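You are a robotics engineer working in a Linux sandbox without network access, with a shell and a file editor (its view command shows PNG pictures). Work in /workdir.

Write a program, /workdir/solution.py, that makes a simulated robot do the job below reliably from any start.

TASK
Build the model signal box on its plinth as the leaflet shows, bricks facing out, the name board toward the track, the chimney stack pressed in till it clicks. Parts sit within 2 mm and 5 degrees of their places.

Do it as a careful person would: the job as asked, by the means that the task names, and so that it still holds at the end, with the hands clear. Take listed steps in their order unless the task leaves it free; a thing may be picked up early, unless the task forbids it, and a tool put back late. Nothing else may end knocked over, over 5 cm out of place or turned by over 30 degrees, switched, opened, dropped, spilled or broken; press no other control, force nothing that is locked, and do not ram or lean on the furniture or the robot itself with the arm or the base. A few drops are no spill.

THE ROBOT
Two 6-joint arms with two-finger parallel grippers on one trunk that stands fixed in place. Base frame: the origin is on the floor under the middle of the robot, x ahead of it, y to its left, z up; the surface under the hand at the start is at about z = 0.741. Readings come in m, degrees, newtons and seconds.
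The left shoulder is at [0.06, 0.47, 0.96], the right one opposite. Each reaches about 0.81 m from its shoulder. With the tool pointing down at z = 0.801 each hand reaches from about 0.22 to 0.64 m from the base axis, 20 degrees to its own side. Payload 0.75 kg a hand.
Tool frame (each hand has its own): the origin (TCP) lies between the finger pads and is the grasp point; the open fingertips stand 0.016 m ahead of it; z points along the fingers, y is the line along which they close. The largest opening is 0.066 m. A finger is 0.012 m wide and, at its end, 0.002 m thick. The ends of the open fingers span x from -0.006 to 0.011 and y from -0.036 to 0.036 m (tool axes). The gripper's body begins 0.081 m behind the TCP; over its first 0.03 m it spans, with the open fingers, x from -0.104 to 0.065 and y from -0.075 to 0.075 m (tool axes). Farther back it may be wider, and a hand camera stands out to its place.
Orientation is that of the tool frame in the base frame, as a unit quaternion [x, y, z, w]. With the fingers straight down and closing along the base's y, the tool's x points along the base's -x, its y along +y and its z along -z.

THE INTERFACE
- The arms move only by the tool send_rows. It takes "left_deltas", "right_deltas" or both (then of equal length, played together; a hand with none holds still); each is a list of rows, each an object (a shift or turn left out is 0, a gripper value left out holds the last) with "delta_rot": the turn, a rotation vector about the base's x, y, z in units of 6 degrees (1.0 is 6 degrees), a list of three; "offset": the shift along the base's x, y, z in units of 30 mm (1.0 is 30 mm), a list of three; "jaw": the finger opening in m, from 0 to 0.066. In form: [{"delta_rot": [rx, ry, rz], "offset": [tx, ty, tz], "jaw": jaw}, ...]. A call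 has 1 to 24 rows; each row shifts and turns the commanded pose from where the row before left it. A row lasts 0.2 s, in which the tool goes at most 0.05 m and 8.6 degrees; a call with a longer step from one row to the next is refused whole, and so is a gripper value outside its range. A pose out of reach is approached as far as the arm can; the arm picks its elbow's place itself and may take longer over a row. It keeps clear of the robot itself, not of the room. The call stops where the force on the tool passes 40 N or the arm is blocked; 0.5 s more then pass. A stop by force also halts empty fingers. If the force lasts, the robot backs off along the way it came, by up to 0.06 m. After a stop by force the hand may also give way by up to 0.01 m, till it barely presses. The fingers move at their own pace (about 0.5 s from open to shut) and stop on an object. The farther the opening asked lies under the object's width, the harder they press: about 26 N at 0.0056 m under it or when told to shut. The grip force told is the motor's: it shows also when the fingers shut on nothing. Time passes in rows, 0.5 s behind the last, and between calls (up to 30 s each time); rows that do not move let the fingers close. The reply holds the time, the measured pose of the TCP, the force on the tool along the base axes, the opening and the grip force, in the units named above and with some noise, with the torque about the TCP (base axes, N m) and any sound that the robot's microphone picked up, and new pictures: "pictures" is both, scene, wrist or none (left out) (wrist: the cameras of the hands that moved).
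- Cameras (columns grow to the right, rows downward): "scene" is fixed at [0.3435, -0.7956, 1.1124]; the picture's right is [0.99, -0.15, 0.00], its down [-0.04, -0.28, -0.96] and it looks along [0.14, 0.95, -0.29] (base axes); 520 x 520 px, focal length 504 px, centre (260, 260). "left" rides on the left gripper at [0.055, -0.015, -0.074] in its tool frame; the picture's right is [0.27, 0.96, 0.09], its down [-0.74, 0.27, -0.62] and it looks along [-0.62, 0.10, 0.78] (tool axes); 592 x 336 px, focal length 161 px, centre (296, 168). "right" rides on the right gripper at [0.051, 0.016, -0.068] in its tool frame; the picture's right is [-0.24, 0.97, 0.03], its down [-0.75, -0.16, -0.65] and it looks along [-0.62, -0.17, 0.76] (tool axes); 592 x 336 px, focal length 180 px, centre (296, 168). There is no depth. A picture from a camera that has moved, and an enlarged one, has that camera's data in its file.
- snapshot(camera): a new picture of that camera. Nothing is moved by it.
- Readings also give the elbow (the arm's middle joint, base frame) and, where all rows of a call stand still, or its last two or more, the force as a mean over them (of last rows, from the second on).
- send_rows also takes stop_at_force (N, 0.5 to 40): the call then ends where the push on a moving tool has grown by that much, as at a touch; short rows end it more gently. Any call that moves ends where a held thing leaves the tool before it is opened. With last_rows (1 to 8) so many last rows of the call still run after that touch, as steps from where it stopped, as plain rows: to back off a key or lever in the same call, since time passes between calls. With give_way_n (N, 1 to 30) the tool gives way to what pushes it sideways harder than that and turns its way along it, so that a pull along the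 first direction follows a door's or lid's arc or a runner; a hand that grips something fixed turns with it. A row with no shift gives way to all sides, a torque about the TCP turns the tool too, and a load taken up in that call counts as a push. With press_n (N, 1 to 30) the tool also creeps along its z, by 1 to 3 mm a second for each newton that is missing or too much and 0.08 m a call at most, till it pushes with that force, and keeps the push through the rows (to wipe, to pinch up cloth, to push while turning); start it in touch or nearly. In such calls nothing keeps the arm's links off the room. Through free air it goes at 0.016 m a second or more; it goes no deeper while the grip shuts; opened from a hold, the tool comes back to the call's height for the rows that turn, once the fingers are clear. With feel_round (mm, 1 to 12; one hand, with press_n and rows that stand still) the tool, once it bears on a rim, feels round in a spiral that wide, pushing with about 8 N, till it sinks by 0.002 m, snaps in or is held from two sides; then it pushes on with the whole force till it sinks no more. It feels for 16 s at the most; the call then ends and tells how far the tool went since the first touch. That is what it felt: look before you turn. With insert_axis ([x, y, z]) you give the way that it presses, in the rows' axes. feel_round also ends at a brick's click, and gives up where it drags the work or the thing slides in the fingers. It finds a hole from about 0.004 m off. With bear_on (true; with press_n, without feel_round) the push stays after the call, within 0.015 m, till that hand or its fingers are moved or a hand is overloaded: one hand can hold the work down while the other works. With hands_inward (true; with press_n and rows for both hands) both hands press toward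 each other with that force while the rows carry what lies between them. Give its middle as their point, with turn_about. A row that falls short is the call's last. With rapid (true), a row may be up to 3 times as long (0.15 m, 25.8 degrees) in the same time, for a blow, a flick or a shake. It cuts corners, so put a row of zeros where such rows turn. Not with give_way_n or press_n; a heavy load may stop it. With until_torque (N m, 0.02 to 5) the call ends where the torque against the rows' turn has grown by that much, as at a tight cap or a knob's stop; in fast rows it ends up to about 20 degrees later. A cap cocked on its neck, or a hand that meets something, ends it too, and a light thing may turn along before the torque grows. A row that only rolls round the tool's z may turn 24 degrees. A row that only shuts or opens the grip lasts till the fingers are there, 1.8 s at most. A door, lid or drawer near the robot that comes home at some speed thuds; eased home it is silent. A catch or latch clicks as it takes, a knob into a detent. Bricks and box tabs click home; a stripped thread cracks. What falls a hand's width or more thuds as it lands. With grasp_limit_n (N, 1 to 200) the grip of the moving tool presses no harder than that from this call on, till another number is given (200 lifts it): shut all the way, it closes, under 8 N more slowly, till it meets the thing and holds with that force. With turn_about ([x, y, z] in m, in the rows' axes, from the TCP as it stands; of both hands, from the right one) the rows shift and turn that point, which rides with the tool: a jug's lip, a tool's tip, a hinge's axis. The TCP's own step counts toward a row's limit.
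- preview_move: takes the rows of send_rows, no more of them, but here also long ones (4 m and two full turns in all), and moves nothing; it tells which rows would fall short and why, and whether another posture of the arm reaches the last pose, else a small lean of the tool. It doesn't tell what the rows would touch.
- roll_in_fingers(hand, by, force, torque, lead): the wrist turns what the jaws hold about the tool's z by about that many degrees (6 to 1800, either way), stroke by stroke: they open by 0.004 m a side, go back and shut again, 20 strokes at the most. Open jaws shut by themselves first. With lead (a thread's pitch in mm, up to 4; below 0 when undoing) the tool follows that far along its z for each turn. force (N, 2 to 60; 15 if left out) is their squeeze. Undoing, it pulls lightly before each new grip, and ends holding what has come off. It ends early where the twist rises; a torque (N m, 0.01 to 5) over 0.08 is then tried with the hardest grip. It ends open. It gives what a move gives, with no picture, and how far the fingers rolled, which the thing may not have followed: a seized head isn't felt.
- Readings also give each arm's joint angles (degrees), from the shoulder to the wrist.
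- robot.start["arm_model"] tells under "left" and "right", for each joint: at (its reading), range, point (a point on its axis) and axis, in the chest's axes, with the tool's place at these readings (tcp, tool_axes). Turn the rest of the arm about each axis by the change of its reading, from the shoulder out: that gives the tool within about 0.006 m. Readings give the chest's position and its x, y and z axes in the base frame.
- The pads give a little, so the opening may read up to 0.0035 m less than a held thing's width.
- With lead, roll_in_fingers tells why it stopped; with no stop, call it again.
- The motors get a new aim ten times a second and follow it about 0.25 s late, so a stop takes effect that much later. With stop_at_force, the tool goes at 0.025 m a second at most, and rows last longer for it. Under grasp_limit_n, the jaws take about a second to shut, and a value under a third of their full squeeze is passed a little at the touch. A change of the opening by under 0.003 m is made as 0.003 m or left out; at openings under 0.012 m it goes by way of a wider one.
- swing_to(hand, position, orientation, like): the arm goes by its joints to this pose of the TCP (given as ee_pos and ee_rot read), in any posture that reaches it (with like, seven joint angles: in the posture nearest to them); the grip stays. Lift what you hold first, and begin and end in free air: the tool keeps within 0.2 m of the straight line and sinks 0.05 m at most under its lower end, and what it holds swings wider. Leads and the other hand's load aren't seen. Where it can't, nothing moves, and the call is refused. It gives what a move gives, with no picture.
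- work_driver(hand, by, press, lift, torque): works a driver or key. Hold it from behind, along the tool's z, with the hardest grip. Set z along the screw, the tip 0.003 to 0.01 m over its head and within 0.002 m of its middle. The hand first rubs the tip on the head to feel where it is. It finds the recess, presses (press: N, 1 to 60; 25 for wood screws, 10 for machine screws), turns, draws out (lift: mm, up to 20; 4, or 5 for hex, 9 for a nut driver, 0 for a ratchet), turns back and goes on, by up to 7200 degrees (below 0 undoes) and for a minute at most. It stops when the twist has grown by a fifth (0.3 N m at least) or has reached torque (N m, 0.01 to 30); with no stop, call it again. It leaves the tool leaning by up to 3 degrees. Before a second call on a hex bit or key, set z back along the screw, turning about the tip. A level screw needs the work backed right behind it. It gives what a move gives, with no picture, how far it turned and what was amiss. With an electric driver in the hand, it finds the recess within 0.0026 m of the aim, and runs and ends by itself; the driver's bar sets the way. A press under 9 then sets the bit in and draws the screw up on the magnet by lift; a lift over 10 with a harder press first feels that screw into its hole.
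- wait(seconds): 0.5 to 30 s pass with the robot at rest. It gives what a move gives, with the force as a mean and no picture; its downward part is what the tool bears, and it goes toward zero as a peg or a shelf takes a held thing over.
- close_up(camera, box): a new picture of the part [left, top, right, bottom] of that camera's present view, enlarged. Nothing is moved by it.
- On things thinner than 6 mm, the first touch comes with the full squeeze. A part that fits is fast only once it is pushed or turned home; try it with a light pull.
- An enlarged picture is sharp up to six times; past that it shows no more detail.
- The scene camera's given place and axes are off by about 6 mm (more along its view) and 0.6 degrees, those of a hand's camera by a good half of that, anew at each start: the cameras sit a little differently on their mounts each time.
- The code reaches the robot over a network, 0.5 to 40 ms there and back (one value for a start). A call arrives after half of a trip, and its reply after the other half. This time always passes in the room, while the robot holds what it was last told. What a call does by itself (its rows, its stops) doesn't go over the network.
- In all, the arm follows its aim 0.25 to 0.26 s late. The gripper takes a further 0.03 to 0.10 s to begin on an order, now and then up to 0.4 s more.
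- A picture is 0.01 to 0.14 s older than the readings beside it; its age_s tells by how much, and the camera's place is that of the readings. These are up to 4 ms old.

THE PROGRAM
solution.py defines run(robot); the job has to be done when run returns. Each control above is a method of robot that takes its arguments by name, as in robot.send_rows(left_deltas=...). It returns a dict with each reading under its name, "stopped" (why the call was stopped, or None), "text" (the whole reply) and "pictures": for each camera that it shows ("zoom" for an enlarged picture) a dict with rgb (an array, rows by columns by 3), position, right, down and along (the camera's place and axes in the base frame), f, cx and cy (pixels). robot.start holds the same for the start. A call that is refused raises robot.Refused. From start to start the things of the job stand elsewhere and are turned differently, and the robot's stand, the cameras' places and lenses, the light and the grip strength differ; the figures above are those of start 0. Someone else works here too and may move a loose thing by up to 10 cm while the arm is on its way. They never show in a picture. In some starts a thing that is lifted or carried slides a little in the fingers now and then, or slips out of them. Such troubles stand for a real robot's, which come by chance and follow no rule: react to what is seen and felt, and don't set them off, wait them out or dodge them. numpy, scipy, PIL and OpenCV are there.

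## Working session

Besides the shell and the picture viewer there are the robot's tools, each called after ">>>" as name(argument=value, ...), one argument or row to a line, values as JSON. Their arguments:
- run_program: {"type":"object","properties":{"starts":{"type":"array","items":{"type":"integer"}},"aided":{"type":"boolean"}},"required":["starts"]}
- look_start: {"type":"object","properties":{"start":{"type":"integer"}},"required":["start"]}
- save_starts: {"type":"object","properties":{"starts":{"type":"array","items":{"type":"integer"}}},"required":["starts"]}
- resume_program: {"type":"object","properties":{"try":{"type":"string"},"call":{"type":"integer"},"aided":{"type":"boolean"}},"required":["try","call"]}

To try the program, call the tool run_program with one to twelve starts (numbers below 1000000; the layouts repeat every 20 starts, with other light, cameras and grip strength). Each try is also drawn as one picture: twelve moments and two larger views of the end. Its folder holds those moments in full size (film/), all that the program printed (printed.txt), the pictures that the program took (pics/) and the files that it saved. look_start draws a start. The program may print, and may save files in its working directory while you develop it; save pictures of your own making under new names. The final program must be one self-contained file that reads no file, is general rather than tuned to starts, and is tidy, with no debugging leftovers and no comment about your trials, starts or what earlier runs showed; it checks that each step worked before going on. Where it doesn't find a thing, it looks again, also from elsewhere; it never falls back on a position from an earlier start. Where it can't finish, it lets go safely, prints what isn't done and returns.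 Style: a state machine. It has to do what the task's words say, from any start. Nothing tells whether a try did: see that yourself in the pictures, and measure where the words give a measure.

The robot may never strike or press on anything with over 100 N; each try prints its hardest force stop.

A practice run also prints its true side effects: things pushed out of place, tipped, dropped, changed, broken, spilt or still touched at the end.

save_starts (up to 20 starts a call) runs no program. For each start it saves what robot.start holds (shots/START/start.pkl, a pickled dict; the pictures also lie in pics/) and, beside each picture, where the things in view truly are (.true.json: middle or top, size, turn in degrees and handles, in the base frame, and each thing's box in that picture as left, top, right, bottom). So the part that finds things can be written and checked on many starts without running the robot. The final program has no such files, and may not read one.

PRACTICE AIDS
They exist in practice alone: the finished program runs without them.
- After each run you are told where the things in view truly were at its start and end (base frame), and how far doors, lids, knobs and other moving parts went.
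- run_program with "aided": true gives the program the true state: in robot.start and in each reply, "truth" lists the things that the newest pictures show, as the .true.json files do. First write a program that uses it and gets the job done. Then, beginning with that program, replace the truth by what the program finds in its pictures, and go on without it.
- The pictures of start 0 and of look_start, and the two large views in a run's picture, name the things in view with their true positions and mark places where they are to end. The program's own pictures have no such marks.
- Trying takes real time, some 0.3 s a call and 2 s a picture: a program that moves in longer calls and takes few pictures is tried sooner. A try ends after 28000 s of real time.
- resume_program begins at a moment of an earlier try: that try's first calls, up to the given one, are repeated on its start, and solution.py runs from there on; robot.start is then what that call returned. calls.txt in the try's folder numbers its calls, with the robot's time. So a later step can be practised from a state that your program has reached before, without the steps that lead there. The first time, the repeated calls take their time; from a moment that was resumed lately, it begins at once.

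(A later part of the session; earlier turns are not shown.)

```bash
cd /workdir && cat src/00_head.py src/10_geometry.py src/20_kit.py
```

```text
"""Builds the model signal box on its plinth.

Both arms are first calibrated against the plinth with their own cameras. Then a state machine
takes the parts in the leaflet's order: it finds one, plans a grasp, picks it up, measures how it
lies in the fingers, feeds it into its seat and checks in pictures that it sits there.

Lengths are in millimetres. A pose is a 4 x 4 matrix, in the base frame unless said otherwise.
"""

import copy
import dataclasses
import enum
import functools
import itertools

import cv2
import numpy as np
from numpy.linalg import inv
from scipy.spatial import ConvexHull
from scipy.spatial.distance import cdist
from scipy.spatial.transform import Rotation


# ---------------------------------------------------------------------------------------------
# Rigid motions
# ---------------------------------------------------------------------------------------------

X, Y, Z = np.eye(3)
STILL = np.eye(4)


def unit(v):
    v = np.asarray(v, float)
    return v / np.maximum(np.linalg.norm(v, axis=-1, keepdims=True), 1e-12)


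def rot(vector):
    return cv2.Rodrigues(np.asarray(vector, float))[0]


def rotvec(R):
    return Rotation.from_matrix(R).as_rotvec()


def pose(R=np.eye(3), p=(0, 0, 0)):
    T = np.eye(4)
    T[:3, :3], T[:3, 3] = R, p
    return T


def shift(p):
    return pose(p=p)


def turn(axis, degrees):
    return pose(rot(np.asarray(axis) * np.radians(degrees)))


def apply(T, points):
    if T.ndim > 2:
        return points @ T[..., :3, :3].swapaxes(-1, -2) + T[..., None, :3, 3]
    return np.asarray(points, float) @ T[:3, :3].T + T[:3, 3]


def twist(T):
    """A small motion as shift and rotation vector."""
    return np.r_[T[:3, 3], rotvec(T[:3, :3])]


def untwist(v):
    return pose(rot(v[3:]), v[:3])


def angle(A, B):
    """The turn between two poses, in degrees."""
    return np.degrees(np.arccos(np.clip((np.sum(A[:3, :3] * B[:3, :3]) - 1) / 2, -1, 1)))


def apart(A, B):
    return np.linalg.norm(A[:3, 3] - B[:3, 3])


def about(point, R):
    return pose(R[:3, :3], point - R[:3, :3] @ point)


def facing(point, direction):
    """A pose at the point with its z along the direction."""
    return pose(Rotation.align_vectors(direction, Z)[0].as_matrix(), point)


def between(A, B, steps):
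    """Evenly spaced poses that lead from one pose to another."""
    swing = rotvec(B[:3, :3] @ A[:3, :3].T)
    return [pose(rot(swing * t) @ A[:3, :3], A[:3, 3] + t * (B[:3, 3] - A[:3, 3]))
            for t in np.arange(1, steps + 1) / steps]


# ---------------------------------------------------------------------------------------------
# Shapes made of convex solids
# ---------------------------------------------------------------------------------------------

class Solid:
    """The hull of some corners. Trim shows in pictures, but neither hides nor hits anything."""

    def __init__(self, corners, material, trim=False):
        self.corners = np.array(corners, float)
        self.material = MATERIALS.index(material)
        planes = ConvexHull(self.corners).equations
        self.planes = planes[np.unique(planes.round(5) + 0.0, axis=0, return_index=True)[1]]
        self.on = np.abs(self.planes[:, :3] @ self.corners.T + self.planes[:, 3:]) < 1e-4
        self.paint = np.ptp(self.corners, axis=0).min() < 0.35
        self.trim = trim or self.paint

    def edges(self):
        for i, j in itertools.combinations(range(len(self.planes)), 2):
            shared = self.corners[self.on[i] & self.on[j]]
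            if len(shared) == 2:
                yield shared[0], shared[1], self.planes[i, :3], self.planes[j, :3]


def box(xs, ys, zs, material, trim=False):
    """A block; a single number stands for a span from minus to plus that much."""
    spans = [(-s, s) if np.isscalar(s) else s for s in (xs, ys, zs)]
    return Solid(list(itertools.product(*spans)), material, trim)


def drum(radius, zs, material, at=(0, 0), trim=False):
    ring = np.arange(16) * np.pi / 8
    return Solid([(at[0] + radius * np.cos(a), at[1] + radius * np.sin(a), z)
                  for a in ring for z in zs], material, trim)


def holed(xs, ys, zs, holes, material):
    """A slab with rectangular holes (xs, ys), cut into blocks."""
    cuts = sorted({*xs, *(x for hole in holes for x in hole[0])})
    blocks = []
    for strip in zip(cuts, cuts[1:]):
        stops = sorted([*ys, *(y for hx, hy in holes if hx[0] < np.mean(strip) < hx[1] for y in hy)])
        blocks += [box(strip, span, zs, material) for span in zip(stops[::2], stops[1::2])]
    return blocks


class Shape:
    """A union of solids, with the edges and surface points that can show in a picture."""

    def __init__(self, solids, spacing):
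        self.solids = solids
        runs = [run for solid in solids for edge in solid.edges() for run in self._runs(solid, *edge)]
        self.ends, self.inward, self.normals, self.sides = (np.array(c) for c in zip(*runs))
        surface = [np.concatenate(c) for c in zip(*(self._surface(s, spacing) for s in solids))]
        mixed = np.argsort(np.arange(len(surface[0])) * 0.618034 % 1)
        self.points, self.facing, self.materials = (c[mixed] for c in surface)
        bulk = [s for s in solids if not s.trim]
        self.hulls = [s.planes for s in bulk]
        self.lumps = [s.corners for s in bulk]
        corners = np.concatenate(self.lumps)
        self.corners = corners[ConvexHull(corners).vertices]
        self.low, self.high = corners.min(0), corners.max(0)
        self.middle = (self.low + self.high) / 2
        self.radius = np.linalg.norm(self.high - self.low) / 2

    def scaled(self, factor):
        other = copy.copy(self)
        for name in ('ends', 'points', 'corners', 'low', 'high', 'middle', 'radius'):
            setattr(other, name, getattr(self, name) * factor)
        other.hulls = [planes * [1, 1, 1, factor] for planes in self.hulls]
        other.lumps = [corners * factor for corners in self.lumps]
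        return other

    def _material_at(self, points, paint):
        found = np.full(len(points), -1)
        low, high = points.min(0), points.max(0)
        for s in self.solids:
            if (paint or not s.paint) and (s.corners.min(0) < high).all() and (s.corners.max(0) > low).all():
                found[(points @ s.planes[:, :3].T + s.planes[:, 3]).max(1) < 0] = s.material
        return found

    def _runs(self, solid, a, b, n1, n2):
        """The stretches of a solid's edge that are edges of the union too. Each comes with the
        direction, normal and material of the face on either side."""
        length = np.linalg.norm(b - a)
        if length < 0.6:
            return
        count = int(min(length * 2, 200)) + 1
        p = a + np.outer((np.arange(count) + 0.5) / count, b - a)
        d1, d2 = unit(n1 * (n1 @ n2) - n2), unit(n2 * (n1 @ n2) - n1)
        if solid.paint:
            if abs(n2[np.ptp(solid.corners, axis=0).argmin()]) > 0.9:
                n1, d1 = n2, d2
            probes = [p + 0.1 * d1 + 0.1 * n1, p - 0.1 * d1 - 0.4 * n1]
        else:
            probes = [p + 0.1 * (u * d + v * n) for d, n in ((d1, n1), (d2, n2))
                      for u, v in ((1, 1), (-1, 1), (-1, -1))]
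        kinds = zip(*(self._material_at(q, False) for q in probes))
        own, done = solid.material, 0
        for kind, group in itertools.groupby(kinds):
            ends = a + np.outer(np.array([done, done := done + len(list(group))]) / count, b - a)
            if solid.paint:
                if kind[0] < 0 <= kind[1]:
                    yield ends, (d1, -d1), (n1, n1), (own, kind[1])
            elif kind[0] < 0 and kind[3] < 0:
                yield ends, (d1, d2), (n1, n2), (own, own)
            elif kind[0] < 0 or kind[3] < 0:
                d, n, above, beyond = (d1, n1, *kind[1:3]) if kind[0] < 0 else (d2, n2, *kind[4:])
                if above >= 0:
                    yield ends, (d, n), (n, d), (own, above)
                elif beyond > own:
                    yield ends, (d, -d), (n, n), (own, beyond)

    def _surface(self, solid, spacing):
        points, normals = [], []
        for plane, on in zip(solid.planes, solid.on):
            face = solid.corners[on]
            u = unit(min(face[1:] - face[0], key=np.linalg.norm))
            axes = np.array([u, np.cross(plane[:3], u)])
            flat = (face - face[0]) @ axes.T
            count = int(np.prod(np.ptp(flat, axis=0)) / spacing ** 2 + 0.5)
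            spread = (0.5 + np.outer(np.arange(count), [0.7548777, 0.5698403])) % 1
            points.append(face[0] + (flat.min(0) + spread * np.ptp(flat, axis=0)) @ axes)
            normals.append(np.tile(plane[:3], (count, 1)))
        p, n = np.concatenate(points), np.concatenate(normals)
        keep = (p @ solid.planes[:, :3].T + solid.planes[:, 3]).max(1, initial=-1) < 1e-3
        if len(p):
            keep &= self._material_at(p + 0.02 * n, True) < 0
        return p[keep], n[keep], np.full(keep.sum(), solid.material)

    def hides(self, points, eye):
        """Whether the shape lies between each point and the eye."""
        hidden = np.zeros(len(points), bool)
        reach = np.linalg.norm(eye - points, axis=1)
        rays = (eye - points) / reach[:, None]
        to_middle = self.middle - points
        along = np.clip(np.sum(to_middle * rays, 1), 0, reach)
        near = np.flatnonzero(np.linalg.norm(to_middle - along[:, None] * rays, axis=1) < self.radius)
        if len(near):
            p, r, far = points[near].T, rays[near].T, reach[near]
            for planes in self.hulls:
                rate = planes[:, :3] @ r + 1e-12
                t = -(planes[:, :3] @ p + planes[:, 3:] + 0.03) / rate
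                enter = np.where(rate < 0, t, 0).max(0)
                leave = np.where(rate > 0, t, far).min(0)
                hidden[near[leave > np.maximum(enter, 0) + 0.05]] = True
        return hidden

    def distance(self, points):
        """About how far each point is from the shape; below zero inside it."""
        return np.min([(planes[:, :3] @ points.T + planes[:, 3:]).max(0) for planes in self.hulls], 0)


class Body:
    """A shape at a pose."""

    def __init__(self, shape, T):
        self.shape, self.T = shape, T

    @property
    def middle(self):
        return apply(self.T, self.shape.middle)

    def moved(self, motion):
        return Body(self.shape, motion @ self.T)

    def surroundings(self, margin):
        """The corners of a box round the body."""
        return apply(self.T, list(itertools.product(*zip(self.shape.low - margin, self.shape.high + margin))))

    def hides(self, points, eye):
        back = inv(self.T)
        return self.shape.hides(apply(back, points), apply(back, eye))

    def distance(self, points):
        return self.shape.distance(apply(inv(self.T), points))


# ---------------------------------------------------------------------------------------------
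# The kit at its full size. Each part has x along the track, y away from it and z up from its foot.
# ---------------------------------------------------------------------------------------------

BOX_X, BOX_Y, GROUND = -22, 13, 14     # middle of the building and top of the plinth
PIT = ((32.2, 78.8), (4.7, 21.3))
STOVE_SOCKET, DESK_SOCKET = ((-38.8, -25.2), (2.2, 15.8)), ((3.7, 24.3), (3.2, 15.8))
LEVER_SOCKET = ((-29.3, 17.3), (-15.8, -3.2))
CHIMNEY_SOCKET = ((-38.25, -25.75), (3.75, 16.25))

# Redness, blueness and brightness of each material against the board's wood, then their spreads.
TONES = {
    'wood': (0, 0, 0, .03, .05, .17), 'table': (-.1, .21, -.08, .03, .04, .17),
    'rack': (.08, .03, -.5, .05, .06, .25), 'ballast': (-.1, .21, -.3, .04, .05, .2),
    'stone': (-.08, .16, -.05, .04, .05, .25), 'concrete': (-.09, .16, .08, .03, .04, .2),
    'grass': (-.4, -.2, -.46, .07, .08, .2), 'sleeper': (-.02, .17, -.65, .06, .05, .25),
    'steel': (-.1, .2, 0, .05, .06, .35), 'brick': (.22, .12, -.32, .13, .08, .26),
    'buff': (.06, .13, -.1, .04, .05, .2), 'plaster': (-.15, .33, .52, .03, .04, .17),
    'green': (-.38, 0, -.6, .16, .09, .25), 'deck': (.1, -.1, -.2, .05, .08, .2),
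    'iron': (-.11, .26, -.92, .06, .08, .25), 'cream': (-.09, .11, .2, .04, .05, .27),
    'sign': (.3, .2, -.45, .2, .1, .3), 'slate': (-.2, .34, -.6, .04, .05, .2),
    'ridge': (.23, .17, -.39, .1, .08, .2), 'lead': (-.18, .33, -.15, .04, .06, .22),
    'tread': (.11, -.06, -.5, .09, .09, .38), 'walnut': (.11, .07, -.48, .08, .08, .23),
    'drawer': (.14, -.08, -.33, .06, .09, .26), 'paper': (-.11, .21, .35, .03, .03, .13),
    'pot': (.25, .03, -.35, .09, .11, .22), 'stack': (.24, .15, -.35, .15, .08, .24),
    'yellow': (.03, -.4, -.1, .08, .35, .3), 'red': (.45, .25, -.45, .33, .2, .3),
    'blue': (-.3, .65, -.45, .22, .28, .3), 'shade': (-.08, .1, -1, .12, .1, .35),
    'finger': (-.14, .3, -.85, .06, .08, .4),
}
MATERIALS = list(TONES)
# Each material has two looks: lit from above, and darker and warmer on a side or in shadow.
LOOK_TONES = np.array([np.add(tone[:3], side) for tone in TONES.values() for side in (0, (.05, -.11, -.55))])
LOOK_SPREADS = np.array([np.multiply(tone[3:], side) for tone in TONES.values() for side in (1, 1.3)])


def mirrored(span):
    return (-span[1], -span[0]), span


def rack_solids():
    return [box((x - half, x + half), np.add(y, rail), (0, 9), 'rack') for rail in mirrored((2, 8))
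            for x, y, half in ((-195, -32, 15), (-275, -32, 15), (-235, 48, 40), (-235, 118, 40))]


def plinth_solids():
    solids = [box(95, 57, (0, 8), 'stone'), *holed((-95, 95), (-57, 57), (8, GROUND), [PIT], 'ballast'),
              box(95, (42, 57), (GROUND, GROUND + 0.2), 'grass'),
              box((-63, 19), (-3, 29), (GROUND, GROUND + 0.1), 'concrete')]
    pier = (((41, 44.8), (12, 15.85)), ((41, 44.8), (20.15, 24)), ((44.8, 53), (15.85, 24)),
            ((49.15, 53), (12, 15.85)))
    solids += [box(np.add(BOX_X, x), np.add(BOX_Y, y), (GROUND, 62), 'brick')
               for xs, ys in pier for x in mirrored(xs) for y in mirrored(ys)]
    solids += [box((x - 1.55, x + 1.6), (-53, -23), (GROUND, 14.6), 'sleeper', True)
               for x in -93 + 8.25 * np.arange(23)]
    return solids + [box(95, (y - 0.6, y + 0.6), (14.6, 16.3), 'steel', True) for y in (-46.75, -29.25)]


def window(x, z, half):
    panes = [box(np.add(x, xs), (-2, -1.9), np.add(z, zs), 'iron')
             for xs in mirrored((0.5, half - 0.9)) for zs in mirrored((0.5, half + 1))]
    stones = [box((x - half - 1.5, x + half + 1.5), (-2.7, -1.7), zs, 'stone', True)
              for zs in ((z - half - 4.5, z - half - 2.4), (z + half + 2, z + half + 5.4))]
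    return [box((x - half, x + half), (-1.9, -1.7), (z - half - 2.4, z + half + 2), 'cream'),
            *panes, *stones]


def wall_solids(half, material, *fittings):
    return [box(half, 1.7, (0, 47.7), material), box(half - 4, (1.7, 1.8), (0, 47.7), 'plaster'), *fittings]


def floor_solids():
    sockets = [STOVE_SOCKET, DESK_SOCKET, LEVER_SOCKET]
    return [box(40.5, 15.5, (0, 6), 'shade'), box(53, 24, (6, 10), 'green'),
            *holed((-48.7, 48.7), (-19.7, 19.7), (10, 16), sockets, 'deck'),
            *(box(*socket, (10, 10.1), 'iron') for socket in sockets)]


def cabin_solids():
    solids = []
    for zs, material in (((0, 18), 'cream'), ((18, 20), 'green'), ((43, 50), 'cream')):
        solids += holed((-52, 52), (-23, 23), zs, [((-49, 49), (-20, 20))], material)
    for ys in mirrored((20, 23.02)):
        solids += [box((x - 1.4, x + 1.4), ys, (0, 49.8), 'green') for x in (-30, -10, 10, 30)]
    for xs in mirrored((49, 52.02)):
        solids += [box(xs, ys, (0, 49.8), 'green') for ys in (1.5, *mirrored((20, 23.02)))]
    return solids + [box(32, (-24, -23), (6, 16), 'sign', True), box((52, 52.4), 8, (2, 42), 'green', True)]


def roof_solids():
    slopes = [(x, y, 10) for x in (-57, 57) for y in (-28, 28)] + [(-32, 0, 26), (32, 0, 26)]
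    return [box(48, 19, (0, 6), 'shade'), box(57, 28, (6, 10), 'green'), Solid(slopes, 'slate'),
            box(33, 1.5, (25.2, 27.8), 'ridge'),
            *holed((-41.5, -22.5), (0.5, 19.5), (12, 33), [CHIMNEY_SOCKET], 'lead')]


def stair_solids():
    outline = ((-23, 6), (23, 6), (23, 10), (-13, 58), (-23, 58))
    solids = [box(23, 8, (0, 6), 'stone'), box((-23, -12), 6.5, (56.5, 58), 'tread')]
    solids += [Solid([(x, y, z) for x, z in outline for y in ys], 'green') for ys in mirrored((6.5, 8))]
    flight = ((22, 6), (22.9, 10), (-12.2, 56.8), (-17, 56.8))
    return solids + [Solid([(x, y, z) for x, z in flight for y in (-6.5, 6.5)], 'tread')]


def lever_solids():
    solids = [box(23, 6, (0, 17), 'iron')]
    colours = 'yellow red red blue iron blue red yellow'.split()
    for x, colour in zip(np.linspace(-19, 19, 8), colours):
        solids += [box((x - 1, x + 1), 1.2, (17, 30), colour),
                   box((x - 0.7, x + 0.7), 0.7, (30, 35), 'steel')]
    return solids


def desk_solids():
    drawers = [box(8, ys, (z, z + 4.2), 'drawer') for ys in mirrored((6, 6.2)) for z in (9, 14, 19)]
    return [box(10, 6, (0, 25), 'walnut'), box(6, 4, (25, 25.3), 'paper'), *drawers]


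def stove_solids():
    return [box(6.5, 6.5, (0, 7), 'iron'), drum(6.25, (7, 25), 'iron'), drum(2, (25, 40), 'iron')]


def chimney_solids():
    shaft = [(x * h, y * h, z) for x in (-1, 1) for y in (-1, 1) for h, z in ((5, 0), (6, 1), (6, 22.5))]
    return [Solid(shaft, 'stack'), box(7, 7, (22.5, 25), 'stone'), drum(2.6, (25, 33), 'pot')]


@dataclasses.dataclass(frozen=True)
class Part:
    """How a part looks, where it goes and how it can be handled."""

    solids: list
    parent: str          # what it is seated in
    seat: np.ndarray     # its pose there
    depth: float         # how far it slides in
    foot: tuple          # half the length and width of what slides in
    grips: tuple         # closing axis, width and places at which it can be pinched
    rests: tuple         # the directions of the sides on which it can lie, but for its foot
    folds: int = 1       # it looks the same after this fraction of a turn
    early: float = 3     # how far short of its seat it may be let go
    inset: tuple = (2.2, 2.2)    # how far inside the seat's corner its lowest corner first dips in
    tilt: tuple = (8, 8)         # the slopes of its foot at that moment, in degrees
    skew: float = 0              # and by how many degrees its far end is turned away from that corner's side
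    corners: tuple = ((1, 1), (1, -1), (-1, 1), (-1, -1))
    slant: float = 0             # how far it keeps off along x for each millimetre above its seat


def wall(half, x, y, yaw, *looks):
    grips = [(Y, 3.4, [(a * half, 0, z) for a in (0, -0.25, 0.25) for z in (37, 42)]),
             (Z, 47.7, [(a * half, 0, 23.85) for a in (-0.6, 0.6)])]
    if 2 * half < 50:
        grips.append((X, 2 * half, [(0, 0, 42)]))
    return Part(wall_solids(half, *looks), 'plinth', shift((BOX_X + x, BOX_Y + y, GROUND)) @ turn(Z, yaw), 48,
                (half, 1.7), tuple(grips), (Y, -Y), early=18, inset=(1.3, 1.3), tilt=(90 / half, 9), skew=16 / half)


PARTS = {
    'flue wall': wall(44.3, 0, 18, 180, 'buff', box((26, 42), (-6, -1.7), (12, 47.7), 'buff')),
    'two-window wall': wall(44.3, 0, -18, 0, 'brick', *window(-20, 25.5, 8), *window(20, 25.5, 8)),
    'one-window wall': wall(15.3, 47, 0, 90, 'buff', *window(0, 29.5, 6)),
    'door wall': wall(15.3, -47, 0, -90, 'brick', box(8, (-2, -1.7), (0, 38), 'green'),
                      box(10, (-3.2, -1.7), (38, 43.1), 'stone', True)),
    'floor': Part(floor_solids(), 'plinth', shift((BOX_X, BOX_Y, 56)), 6, (40.5, 15.5),
                  ((Y, 48, [(0, 0, 8), (-15, 0, 8), (15, 0, 8)]),), (Z,), tilt=(1.8, 4)),
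    'stairs': Part(stair_solids(), 'plinth', shift((55.5, 13, 8)), 6, (23, 8),
                   ((Y, 16, [(-11, 0, 32), (-14, 0, 44), (-2, 0, 22)]),), (Y, -Y, -X),
                   inset=(1.8, 2), tilt=(4, 7), corners=((1, 1), (1, -1)), slant=0.3),
    'desk': Part(desk_solids(), 'floor', shift((14, 9.5, 10)), 6, (10, 6),
                 ((Y, 12, [(0, 0, 17)]), (X, 20, [(0, 0, 17)])), (Y, X, Z), folds=2, tilt=(5, 8)),
    'stove': Part(stove_solids(), 'floor', shift((-32, 9, 10)), 6, (6.5, 6.5),
                  ((Y, 12.5, [(0, 0, 18)]), (X, 12.5, [(0, 0, 18)])), (Y,), folds=4),
    'lever frame': Part(lever_solids(), 'floor', shift((-6, -9.5, 10)), 6, (23, 6),
                        ((Y, 12, [(0, 0, 13), (-6, 0, 13), (8, 0, 13)]), (X, 46, [(0, 0, 13)])), (Y, -Y),
                        tilt=(2.5, 8)),
    'cabin': Part(cabin_solids(), 'floor', shift((0, 0, 10)), 6, (49, 20),
                  ((Y, 46, [(0, 0, 43), (-20, 0, 43), (20, 0, 43)]),
                   (X, 3, [(-50.5, 0, 44), (50.5, 0, 44)])),
                  (Y, -Y, Z), inset=(-2.2, -1.8), tilt=(1.5, 3.5), corners=((1, 1), (-1, 1))),
    'roof': Part(roof_solids(), 'cabin', shift((0, 0, 44)), 6, (48, 19),
                 ((Y, 56, [(0, 0, 8), (-15, 0, 8), (15, 0, 8)]),), (Z + Y / 2, Z - Y / 2),
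                 inset=(1.5, 1.5), tilt=(1.5, 3.5)),
    'chimney': Part(chimney_solids(), 'roof', shift((-32, 10, 26.7)), 6.3, (6, 6),
                    ((Y, 12, [(0, 0, 17)]), (X, 12, [(0, 0, 17)])), (Y,), folds=4, inset=(1.8, 1.8)),
}
WALLS = [name for name in PARTS if name.endswith('wall')]
GROUNDS = {'table': ([box(420, (-170, 240), (-12, -11), 'table')], 12),
           'board': ([box(320, (-102, 188), (-11, 0), 'wood'), *rack_solids()], 8),
           'racks': (rack_solids(), 8), 'plinth': (plinth_solids(), 3)}


@functools.cache
def full_size(name):
    return Shape(PARTS[name].solids, 1.2) if name in PARTS else Shape(*GROUNDS[name])
```

```bash
cd /workdir && cat src/30_vision.py
```

```text
# ---------------------------------------------------------------------------------------------
# Matching shapes with pictures
# ---------------------------------------------------------------------------------------------

def sample(image, pixels):
    """The image's values at an array of pixel positions; zero outside it."""
    flat = np.asarray(pixels, np.float32).reshape(len(pixels), -1, 2)
    return cv2.remap(image, flat, None, cv2.INTER_LINEAR).reshape(pixels.shape[:-1] + image.shape[2:])


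class View:
    """A picture, its camera's pose and lens, and the pieces of the robot that stand in its way."""

    def __init__(self, camera, rgb, f, centre, T, blockers=()):
        self.camera, self.rgb, self.f, self.centre, self.T = camera, rgb, f, centre, T
        self.blockers = list(blockers)
        self.size = np.array(rgb.shape[1::-1])
        self.cast = np.zeros(3, np.float32)
        self.free = np.ones(rgb.shape[:2], np.float32)
        self.grounds = np.full(rgb.shape, (1, 1, 0), np.uint8)
        self._cache = {}

    def _cached(self, key, make):
        if key not in self._cache:
            self._cache[key] = make()
        return self._cache[key]

    def forget(self):
        """Drops all that has been worked out from the picture."""
        self._cache.clear()

    @property
    def eye(self):
        return self.T[:3, 3]

    @property
    def smooth(self):
        return self._cached('smooth', lambda: cv2.GaussianBlur(self.rgb.astype(np.float32), (0, 0), 0.7))

    @property
    def tones(self):
        """Redness, blueness and brightness, on a log scale."""
        mix = np.array([[1, -1, 0], [0, -1, 1], [1 / 3, 1 / 3, 1 / 3]])
        return self._cached('tones', lambda: cv2.transform(np.log(self.smooth + 10), mix))

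    def move(self, motion):
        self.T, self.blockers = motion @ self.T, [body.moved(motion) for body in self.blockers]
        return self

    def moved(self, motion):
        return copy.copy(self).move(motion)

    def project(self, points):
        q = apply(inv(self.T), points)
        return q[..., :2] / np.maximum(q[..., 2:], 0.01) * self.f + self.centre

    def pixels_per_mm(self, point):
        return self.f / max((point - self.eye) @ self.T[:3, 2], 1)

    def frames(self, points, border=3):
        pixels = self.project(points)
        return ((pixels > border) & (pixels < self.size - 1 - border)).all(-1)

    def sees(self, points, bodies):
        seen = np.ones(len(points), bool)
        for body in bodies:
            seen[seen] = ~body.hides(points[seen], self.eye)
        return seen

    def reduced(self, factor):
        """The same view with pixels about that many times as large."""
        factor = 2 ** (max(round(2 * np.log2(factor)), 0) / 2)

        def make():
            rgb, *masks = (cv2.resize(image, None, fx=1 / factor, fy=1 / factor, interpolation=cv2.INTER_AREA)
                           for image in (self.rgb, self.free, self.grounds))
            small = View(self.camera, rgb, self.f / factor, (self.centre + 0.5) / factor - 0.5, self.T)
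            small.cast, small.free, small.grounds = self.cast, *masks
            return small

        small = self._cached(factor, make)
        small.T, small.blockers = self.T, self.blockers
        return small

    def _cover(self, bodies):
        covered = np.zeros_like(self.free)
        for body in bodies:
            for corners in body.shape.lumps:
                points = apply(body.T, corners)
                if ((points - self.eye) @ self.T[:3, 2]).min() > 0:
                    outline = np.clip(self.project(points), -3e4, 3e4).round().astype(np.int32)
                    cv2.fillConvexPoly(covered, cv2.convexHull(outline), 1)
        return covered

    def mask(self, bodies, grounds=()):
        """Leaves the pixels that these bodies and the blockers cover out of all searches. Given the board
        and its racks as grounds, wood, table and racks count as background only where they are."""
        rim = np.ones((5, 5))
        self.free = 1 - cv2.dilate(self._cover([*self.blockers, *bodies]), rim)
        if grounds:
            wood, racks = (self._cover([body]) for body in grounds)
            self.grounds = cv2.dilate(np.dstack([wood, 1 - wood, racks]).astype(np.uint8), rim, iterations=2)
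        self.forget()

    def balance(self, bodies):
        """Finds the picture's exposure and colour cast from the bodies that it is known to show."""
        differences = []
        for body in bodies:
            points, looks, _ = facets(self, body, bodies, 6000, True)
            if len(points):
                pixels = self.project(points)
                differences += list((sample(self.tones, pixels) - LOOK_TONES[looks])[sample(self.free, pixels) > 0.9])
        if len(differences) < 10:
            differences = self.tones[self.free == self.free.max()][::20] - LOOK_TONES[0]
        self.cast = np.median(differences, 0).astype(np.float32)
        self.forget()

    def _likeness(self, look):
        def make():
            spread = LOOK_SPREADS[look]
            mix = np.c_[np.diag(1 / spread), -(LOOK_TONES[look] + self.cast) / spread]
            distance = cv2.transform(np.square(cv2.transform(self.tones, mix)), np.ones((1, 3)))
            return np.float32(1 / spread.prod()) / np.square(np.square(1 + distance / 6))

        return self._cached(('likeness', look), make) if look < 6 else make()

    def evidence(self, look):
        """From 1 where a pixel has that look to -1 where it has that of the background."""
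        def make():
            own = self._likeness(look)
            ground = sum(self._likeness(k) * self.grounds[..., k // 2] for k in range(6) if k // 2 != look // 2)
            return (own - ground - 20) / (own + ground + 40) * self.free

        return self._cached(('evidence', look), make)

    @property
    def grain(self):
        """The strength of the edges, as a vector at twice the angle of their normal."""
        def make():
            image = np.log(self.smooth + 25)
            gx, gy = cv2.Sobel(image, -1, 1, 0), cv2.Sobel(image, -1, 0, 1)
            xx, xy, yy = (cv2.transform(m, np.ones((1, 3))) for m in (gx * gx, gx * gy, gy * gy))
            return np.dstack([xx - yy, 2 * xy]) * (self.free / (xx + yy + 0.5))[..., None]

        return self._cached('grain', make)


def facets(view, body, bodies, most, framed):
    """Points of the body's surface that face the camera, with their looks and apparent shares of it."""
    shape = body.shape
    points, normals = apply(body.T, shape.points[:most]), shape.facing[:most] @ body.T[:3, :3].T
    slant = np.sum(normals * unit(view.eye - points), 1)
    keep = (slant > 0.15) & (view.frames(points) if framed else True)
    keep[keep] = view.sees(points[keep], bodies)
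    looks = 2 * shape.materials[:most] + (normals[:, 2] < 0.5)
    return points[keep], looks[keep], slant[keep] / len(points)


class Outline:
    """Pieces of a body's edges, each some pixels long, that a view can see past the given bodies."""

    def __init__(self, view, body, bodies, length, framed=True):
        shape = body.shape
        ends = apply(body.T, shape.ends)
        span = np.linalg.norm(np.diff(view.project(ends), axis=1)[:, 0], axis=1)
        count = np.where(span > 2.5, np.clip(np.round(span / length), 1, 150), 0).astype(int)
        k = np.repeat(np.arange(len(count)), count)
        steps = (ends[k, 1] - ends[k, 0]) / count[k, None]
        points = ends[k, 0] + steps * (np.arange(len(k)) - (np.cumsum(count) - count)[k] + 0.5)[:, None]
        normals = shape.normals[k] @ body.T[:3, :3].T
        facing = np.einsum('nkj,nj->nk', normals, view.eye - points) > 0
        bend = np.sum(normals[:, 0] * normals[:, 1], 1)
        rounded = (bend > 0.9) & (bend < 0.999) & facing.all(1)
        keep = facing.any(1) & ~rounded & (view.frames(points, 4) if framed else True)
        keep[keep] = view.sees(points[keep], bodies)
        self.points, self.runs = points[keep], k[keep]
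        self.pixels = view.project(self.points)
        self.along = (view.project(self.points + 0.01 * steps[keep]) - self.pixels) * 100
        self.across = unit(self.along) @ np.array([[0, 1], [-1, 0]])
        crease = facing[keep].all(1) & (shape.sides[self.runs, 0] == shape.sides[self.runs, 1])
        self.weights = np.minimum(np.linalg.norm(self.along, axis=1) / length, 1) * np.where(crease, 0.5, 1)

    def steps_nearby(self, view, reach):
        """The steps in colour across each piece: how far off they lie and how clear they are."""
        across, along = np.arange(-reach - 2, reach + 3), np.linspace(-0.4, 0.4, 5)
        grid = (self.pixels[:, None, None] + self.along[:, None, None] * along[:, None, None]
                + self.across[:, None, None] * across[:, None])
        profile = sample(view.smooth, np.clip(grid, 0, view.size - 1)).mean(1)
        slope = np.linalg.norm((profile[:, 2:] - profile[:, :-2]) / (profile.mean(1, keepdims=True) + 25), axis=2)
        before, at, after = slope[:, :-2], slope[:, 1:-1], slope[:, 2:]
        peak = (at >= before) & (at > after) & (at > 0.04)
        fraction = np.where(peak, 0.5 * (before - after) / np.minimum(before - 2 * at + after, -1e-6), 0)
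        return across[2:-2] + fraction, np.where(peak, at / (at + 0.15), 0)


def sweep(views, bodies, motions, step, others=(), blend=(0.5, 1)):
    """How well the bodies match the views, in a blend of colours and edges, after each of these motions."""
    total, weight = np.zeros(len(motions)), np.full(len(motions), 0.3)
    for whole, body in itertools.product(views, bodies):
        scale = whole.pixels_per_mm(body.middle)
        inside = np.flatnonzero(whole.frames(apply(motions, body.middle[None])[:, 0], -0.5 * body.shape.radius * scale))
        if not len(inside):
            continue
        view = whole.reduced(step * scale / 2)
        lens = np.array([[view.f, 0, view.centre[0]], [0, view.f, view.centre[1]], [0, 0, 1]]) @ inv(view.T)[:3]
        lenses = np.ascontiguousarray((lens @ motions[inside]).transpose(1, 2, 0), np.float32)

        def read(image, points):
            u, v, w = np.c_[points, np.ones(len(points))].astype(np.float32) @ lenses
            w = np.maximum(w, 1)
            return cv2.remap(image, u / w, v / w, cv2.INTER_LINEAR)

        points, looks, areas = facets(view, body, (*bodies, *others), 400 if len(motions) > 1 else 6000, False)
        length = max(3.0, body.shape.radius * view.pixels_per_mm(body.middle) / 6)
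        outline = Outline(view, body, (*bodies, *others), length, False)
        if len(points) < 10 or len(outline.points) < 5:
            continue
        colour = sum(areas[looks == k] @ read(view.evidence(k), points[looks == k]) for k in set(looks))
        nx, ny = outline.across.T
        wanted = np.c_[nx * nx - ny * ny, 2 * nx * ny] * (outline.weights / outline.weights.sum())[:, None]
        edges = np.einsum('nmk,nk->m', read(view.grain, outline.points), wanted.astype(np.float32))
        broadness = min(7 * areas.sum(), 1)
        total[inside] += broadness * (blend[0] * colour / areas.sum() + blend[1] * edges)
        weight[inside] += broadness * read(view.free, points[::4]).mean(0)
    return total / weight


def grid(anchor, reach, step, turns=(0,), lifts=(0,)):
    """Motions that shift things over a disc in the anchor's x and y, turn them about its z and
    lift them along it."""
    marks = np.arange(-(reach // step), reach // step + 1) * step
    spots = [(x, y, z) for x in marks for y in marks for z in lifts if np.hypot(x, y) <= reach + step / 2]
    local = np.tile([turn(Z, degrees) for degrees in turns], (len(spots), 1, 1))
    local[:, :3, 3] = np.repeat(spots, len(turns), 0)
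    return anchor @ local @ inv(anchor)


def scan(views, bodies, starts, motions, step, others=()):
    """For each motion to start with, the best one to follow it: scores and whole motions, the best first."""
    found = []
    for start in starts:
        scores = sweep(views, [body.moved(start) for body in bodies], motions, step, others)
        found.append((scores.max(), motions[scores.argmax()] @ start))
    return sorted(found, key=lambda item: -item[0])


class Freedom:
    """A small motion that some bodies and views may have made together. It is known to about
    `spread`: three shifts along the anchor's axes and three turns about them, in degrees."""

    def __init__(self, members, anchor, spread):
        self.members, self.anchor = members, anchor
        self.spread = np.r_[spread[:3], np.radians(spread[3:])]


def unsteady(views, factor=1):
    """The freedoms that stand for how well the cameras' poses are known."""
    return [Freedom([view], view.T, factor * np.repeat((0.3, 0.03) if view.camera == 'scene' else (0.6, 0.15), 3))
            for view in views]


class Fit:
    """The motions that lay some bodies' edges on those in the views. The first freedom is the main
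    one and begins with `start`."""

    def __init__(self, views, bodies, others, freedoms, reaches=(8, 6, 4, 3, 2), start=STILL):
        self.freedoms, self.x = freedoms, np.zeros((len(freedoms), 6))
        self.x[0] = twist(inv(freedoms[0].anchor) @ start @ freedoms[0].anchor)
        prior = np.diag(1 / np.concatenate([freedom.spread for freedom in freedoms]) ** 2)
        self.information, self.tallies = prior, {}
        for reach in reaches:
            moved = {thing: thing.moved(self.motion_of(thing)) for thing in (*views, *bodies)}
            rows = {(view, body): row for view in views for body in bodies
                    if (row := self._rows(view, body, moved, [*map(moved.get, bodies), *others], reach))}
            if not rows:
                break
            slopes, offsets, clarity, weights = (np.concatenate(c) for c in zip(*rows.values()))
            change, each = np.zeros(self.x.size), np.arange(len(slopes))
            for width in np.geomspace(reach / 2, max(reach / 5, 0.6), 6):
                votes = clarity / (1 + ((offsets - (slopes @ change)[:, None]) / width) ** 2 / 2) ** 2
                best = votes.argmax(1)
                trust = votes[each, best] * weights / width ** 2
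                self.information = slopes.T * trust @ slopes + prior
                pull = slopes.T @ (trust * offsets[each, best]) - prior @ self.x.ravel()
                change = np.linalg.solve(self.information, pull)
            self.x = np.array([twist(untwist(step) @ untwist(x)) for step, x in zip(change.reshape(-1, 6), self.x)])
            firsts = np.cumsum([0, *(len(row[0]) for row in rows.values())])[:-1]
            self.tallies = dict(zip(rows, np.add.reduceat(np.c_[weights * (votes[each, best] > 0.1), weights], firsts)))

    def _rows(self, view, body, moved, hiding, reach):
        camera = moved[view]
        outline = Outline(camera, moved[body], (*camera.blockers, *hiding), 12)
        if not len(outline.points):
            return None
        q = apply(inv(camera.T), outline.points)
        pull = np.c_[outline.across, -np.sum(outline.across * q[:, :2], 1) / q[:, 2]] * (camera.f / q[:, 2:])
        slopes = np.zeros((len(q), len(self.freedoms), 6))
        for k, freedom in enumerate(self.freedoms):
            if sign := (body in freedom.members) - (view in freedom.members):
                local = sign * pull @ camera.T[:3, :3].T @ freedom.anchor[:3, :3]
                slopes[:, k] = np.c_[local, np.cross(apply(inv(freedom.anchor), outline.points), local)]
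        return slopes.reshape(len(q), -1), *outline.steps_nearby(view, reach), outline.weights

    def _motions(self):
        return [freedom.anchor @ untwist(x) @ inv(freedom.anchor) for freedom, x in zip(self.freedoms, self.x)]

    @property
    def motion(self):
        return self._motions()[0]

    def motion_of(self, thing):
        motions = [motion for motion, freedom in zip(self._motions(), self.freedoms) if thing in freedom.members]
        return functools.reduce(np.matmul, motions, STILL)

    def share_of(self, *things):
        """The share of the edges, of these bodies and in these views, that were found."""
        found, sought = sum((tally for pair, tally in self.tallies.items() if set(things) <= set(pair)), np.array([0, 1]))
        return found / sought

    @property
    def share(self):
        return self.share_of()


def best_fit(starts, *terms):
    """The best of the fits that begin with these motions; a very good one ends the search."""
    best = None
    for start in starts:
        fit = Fit(*terms, start=start)
        if not best or fit.share > best.share + 0.01:
            best = fit
        if best.share > 0.85:
            break
    return best


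def nudges(T, size):
    """No motion, then shifts either way along the axes of a pose."""
    return [STILL, *(shift(sign * size * axis) for axis in T[:3, :3].T for sign in (1, -1))]
```

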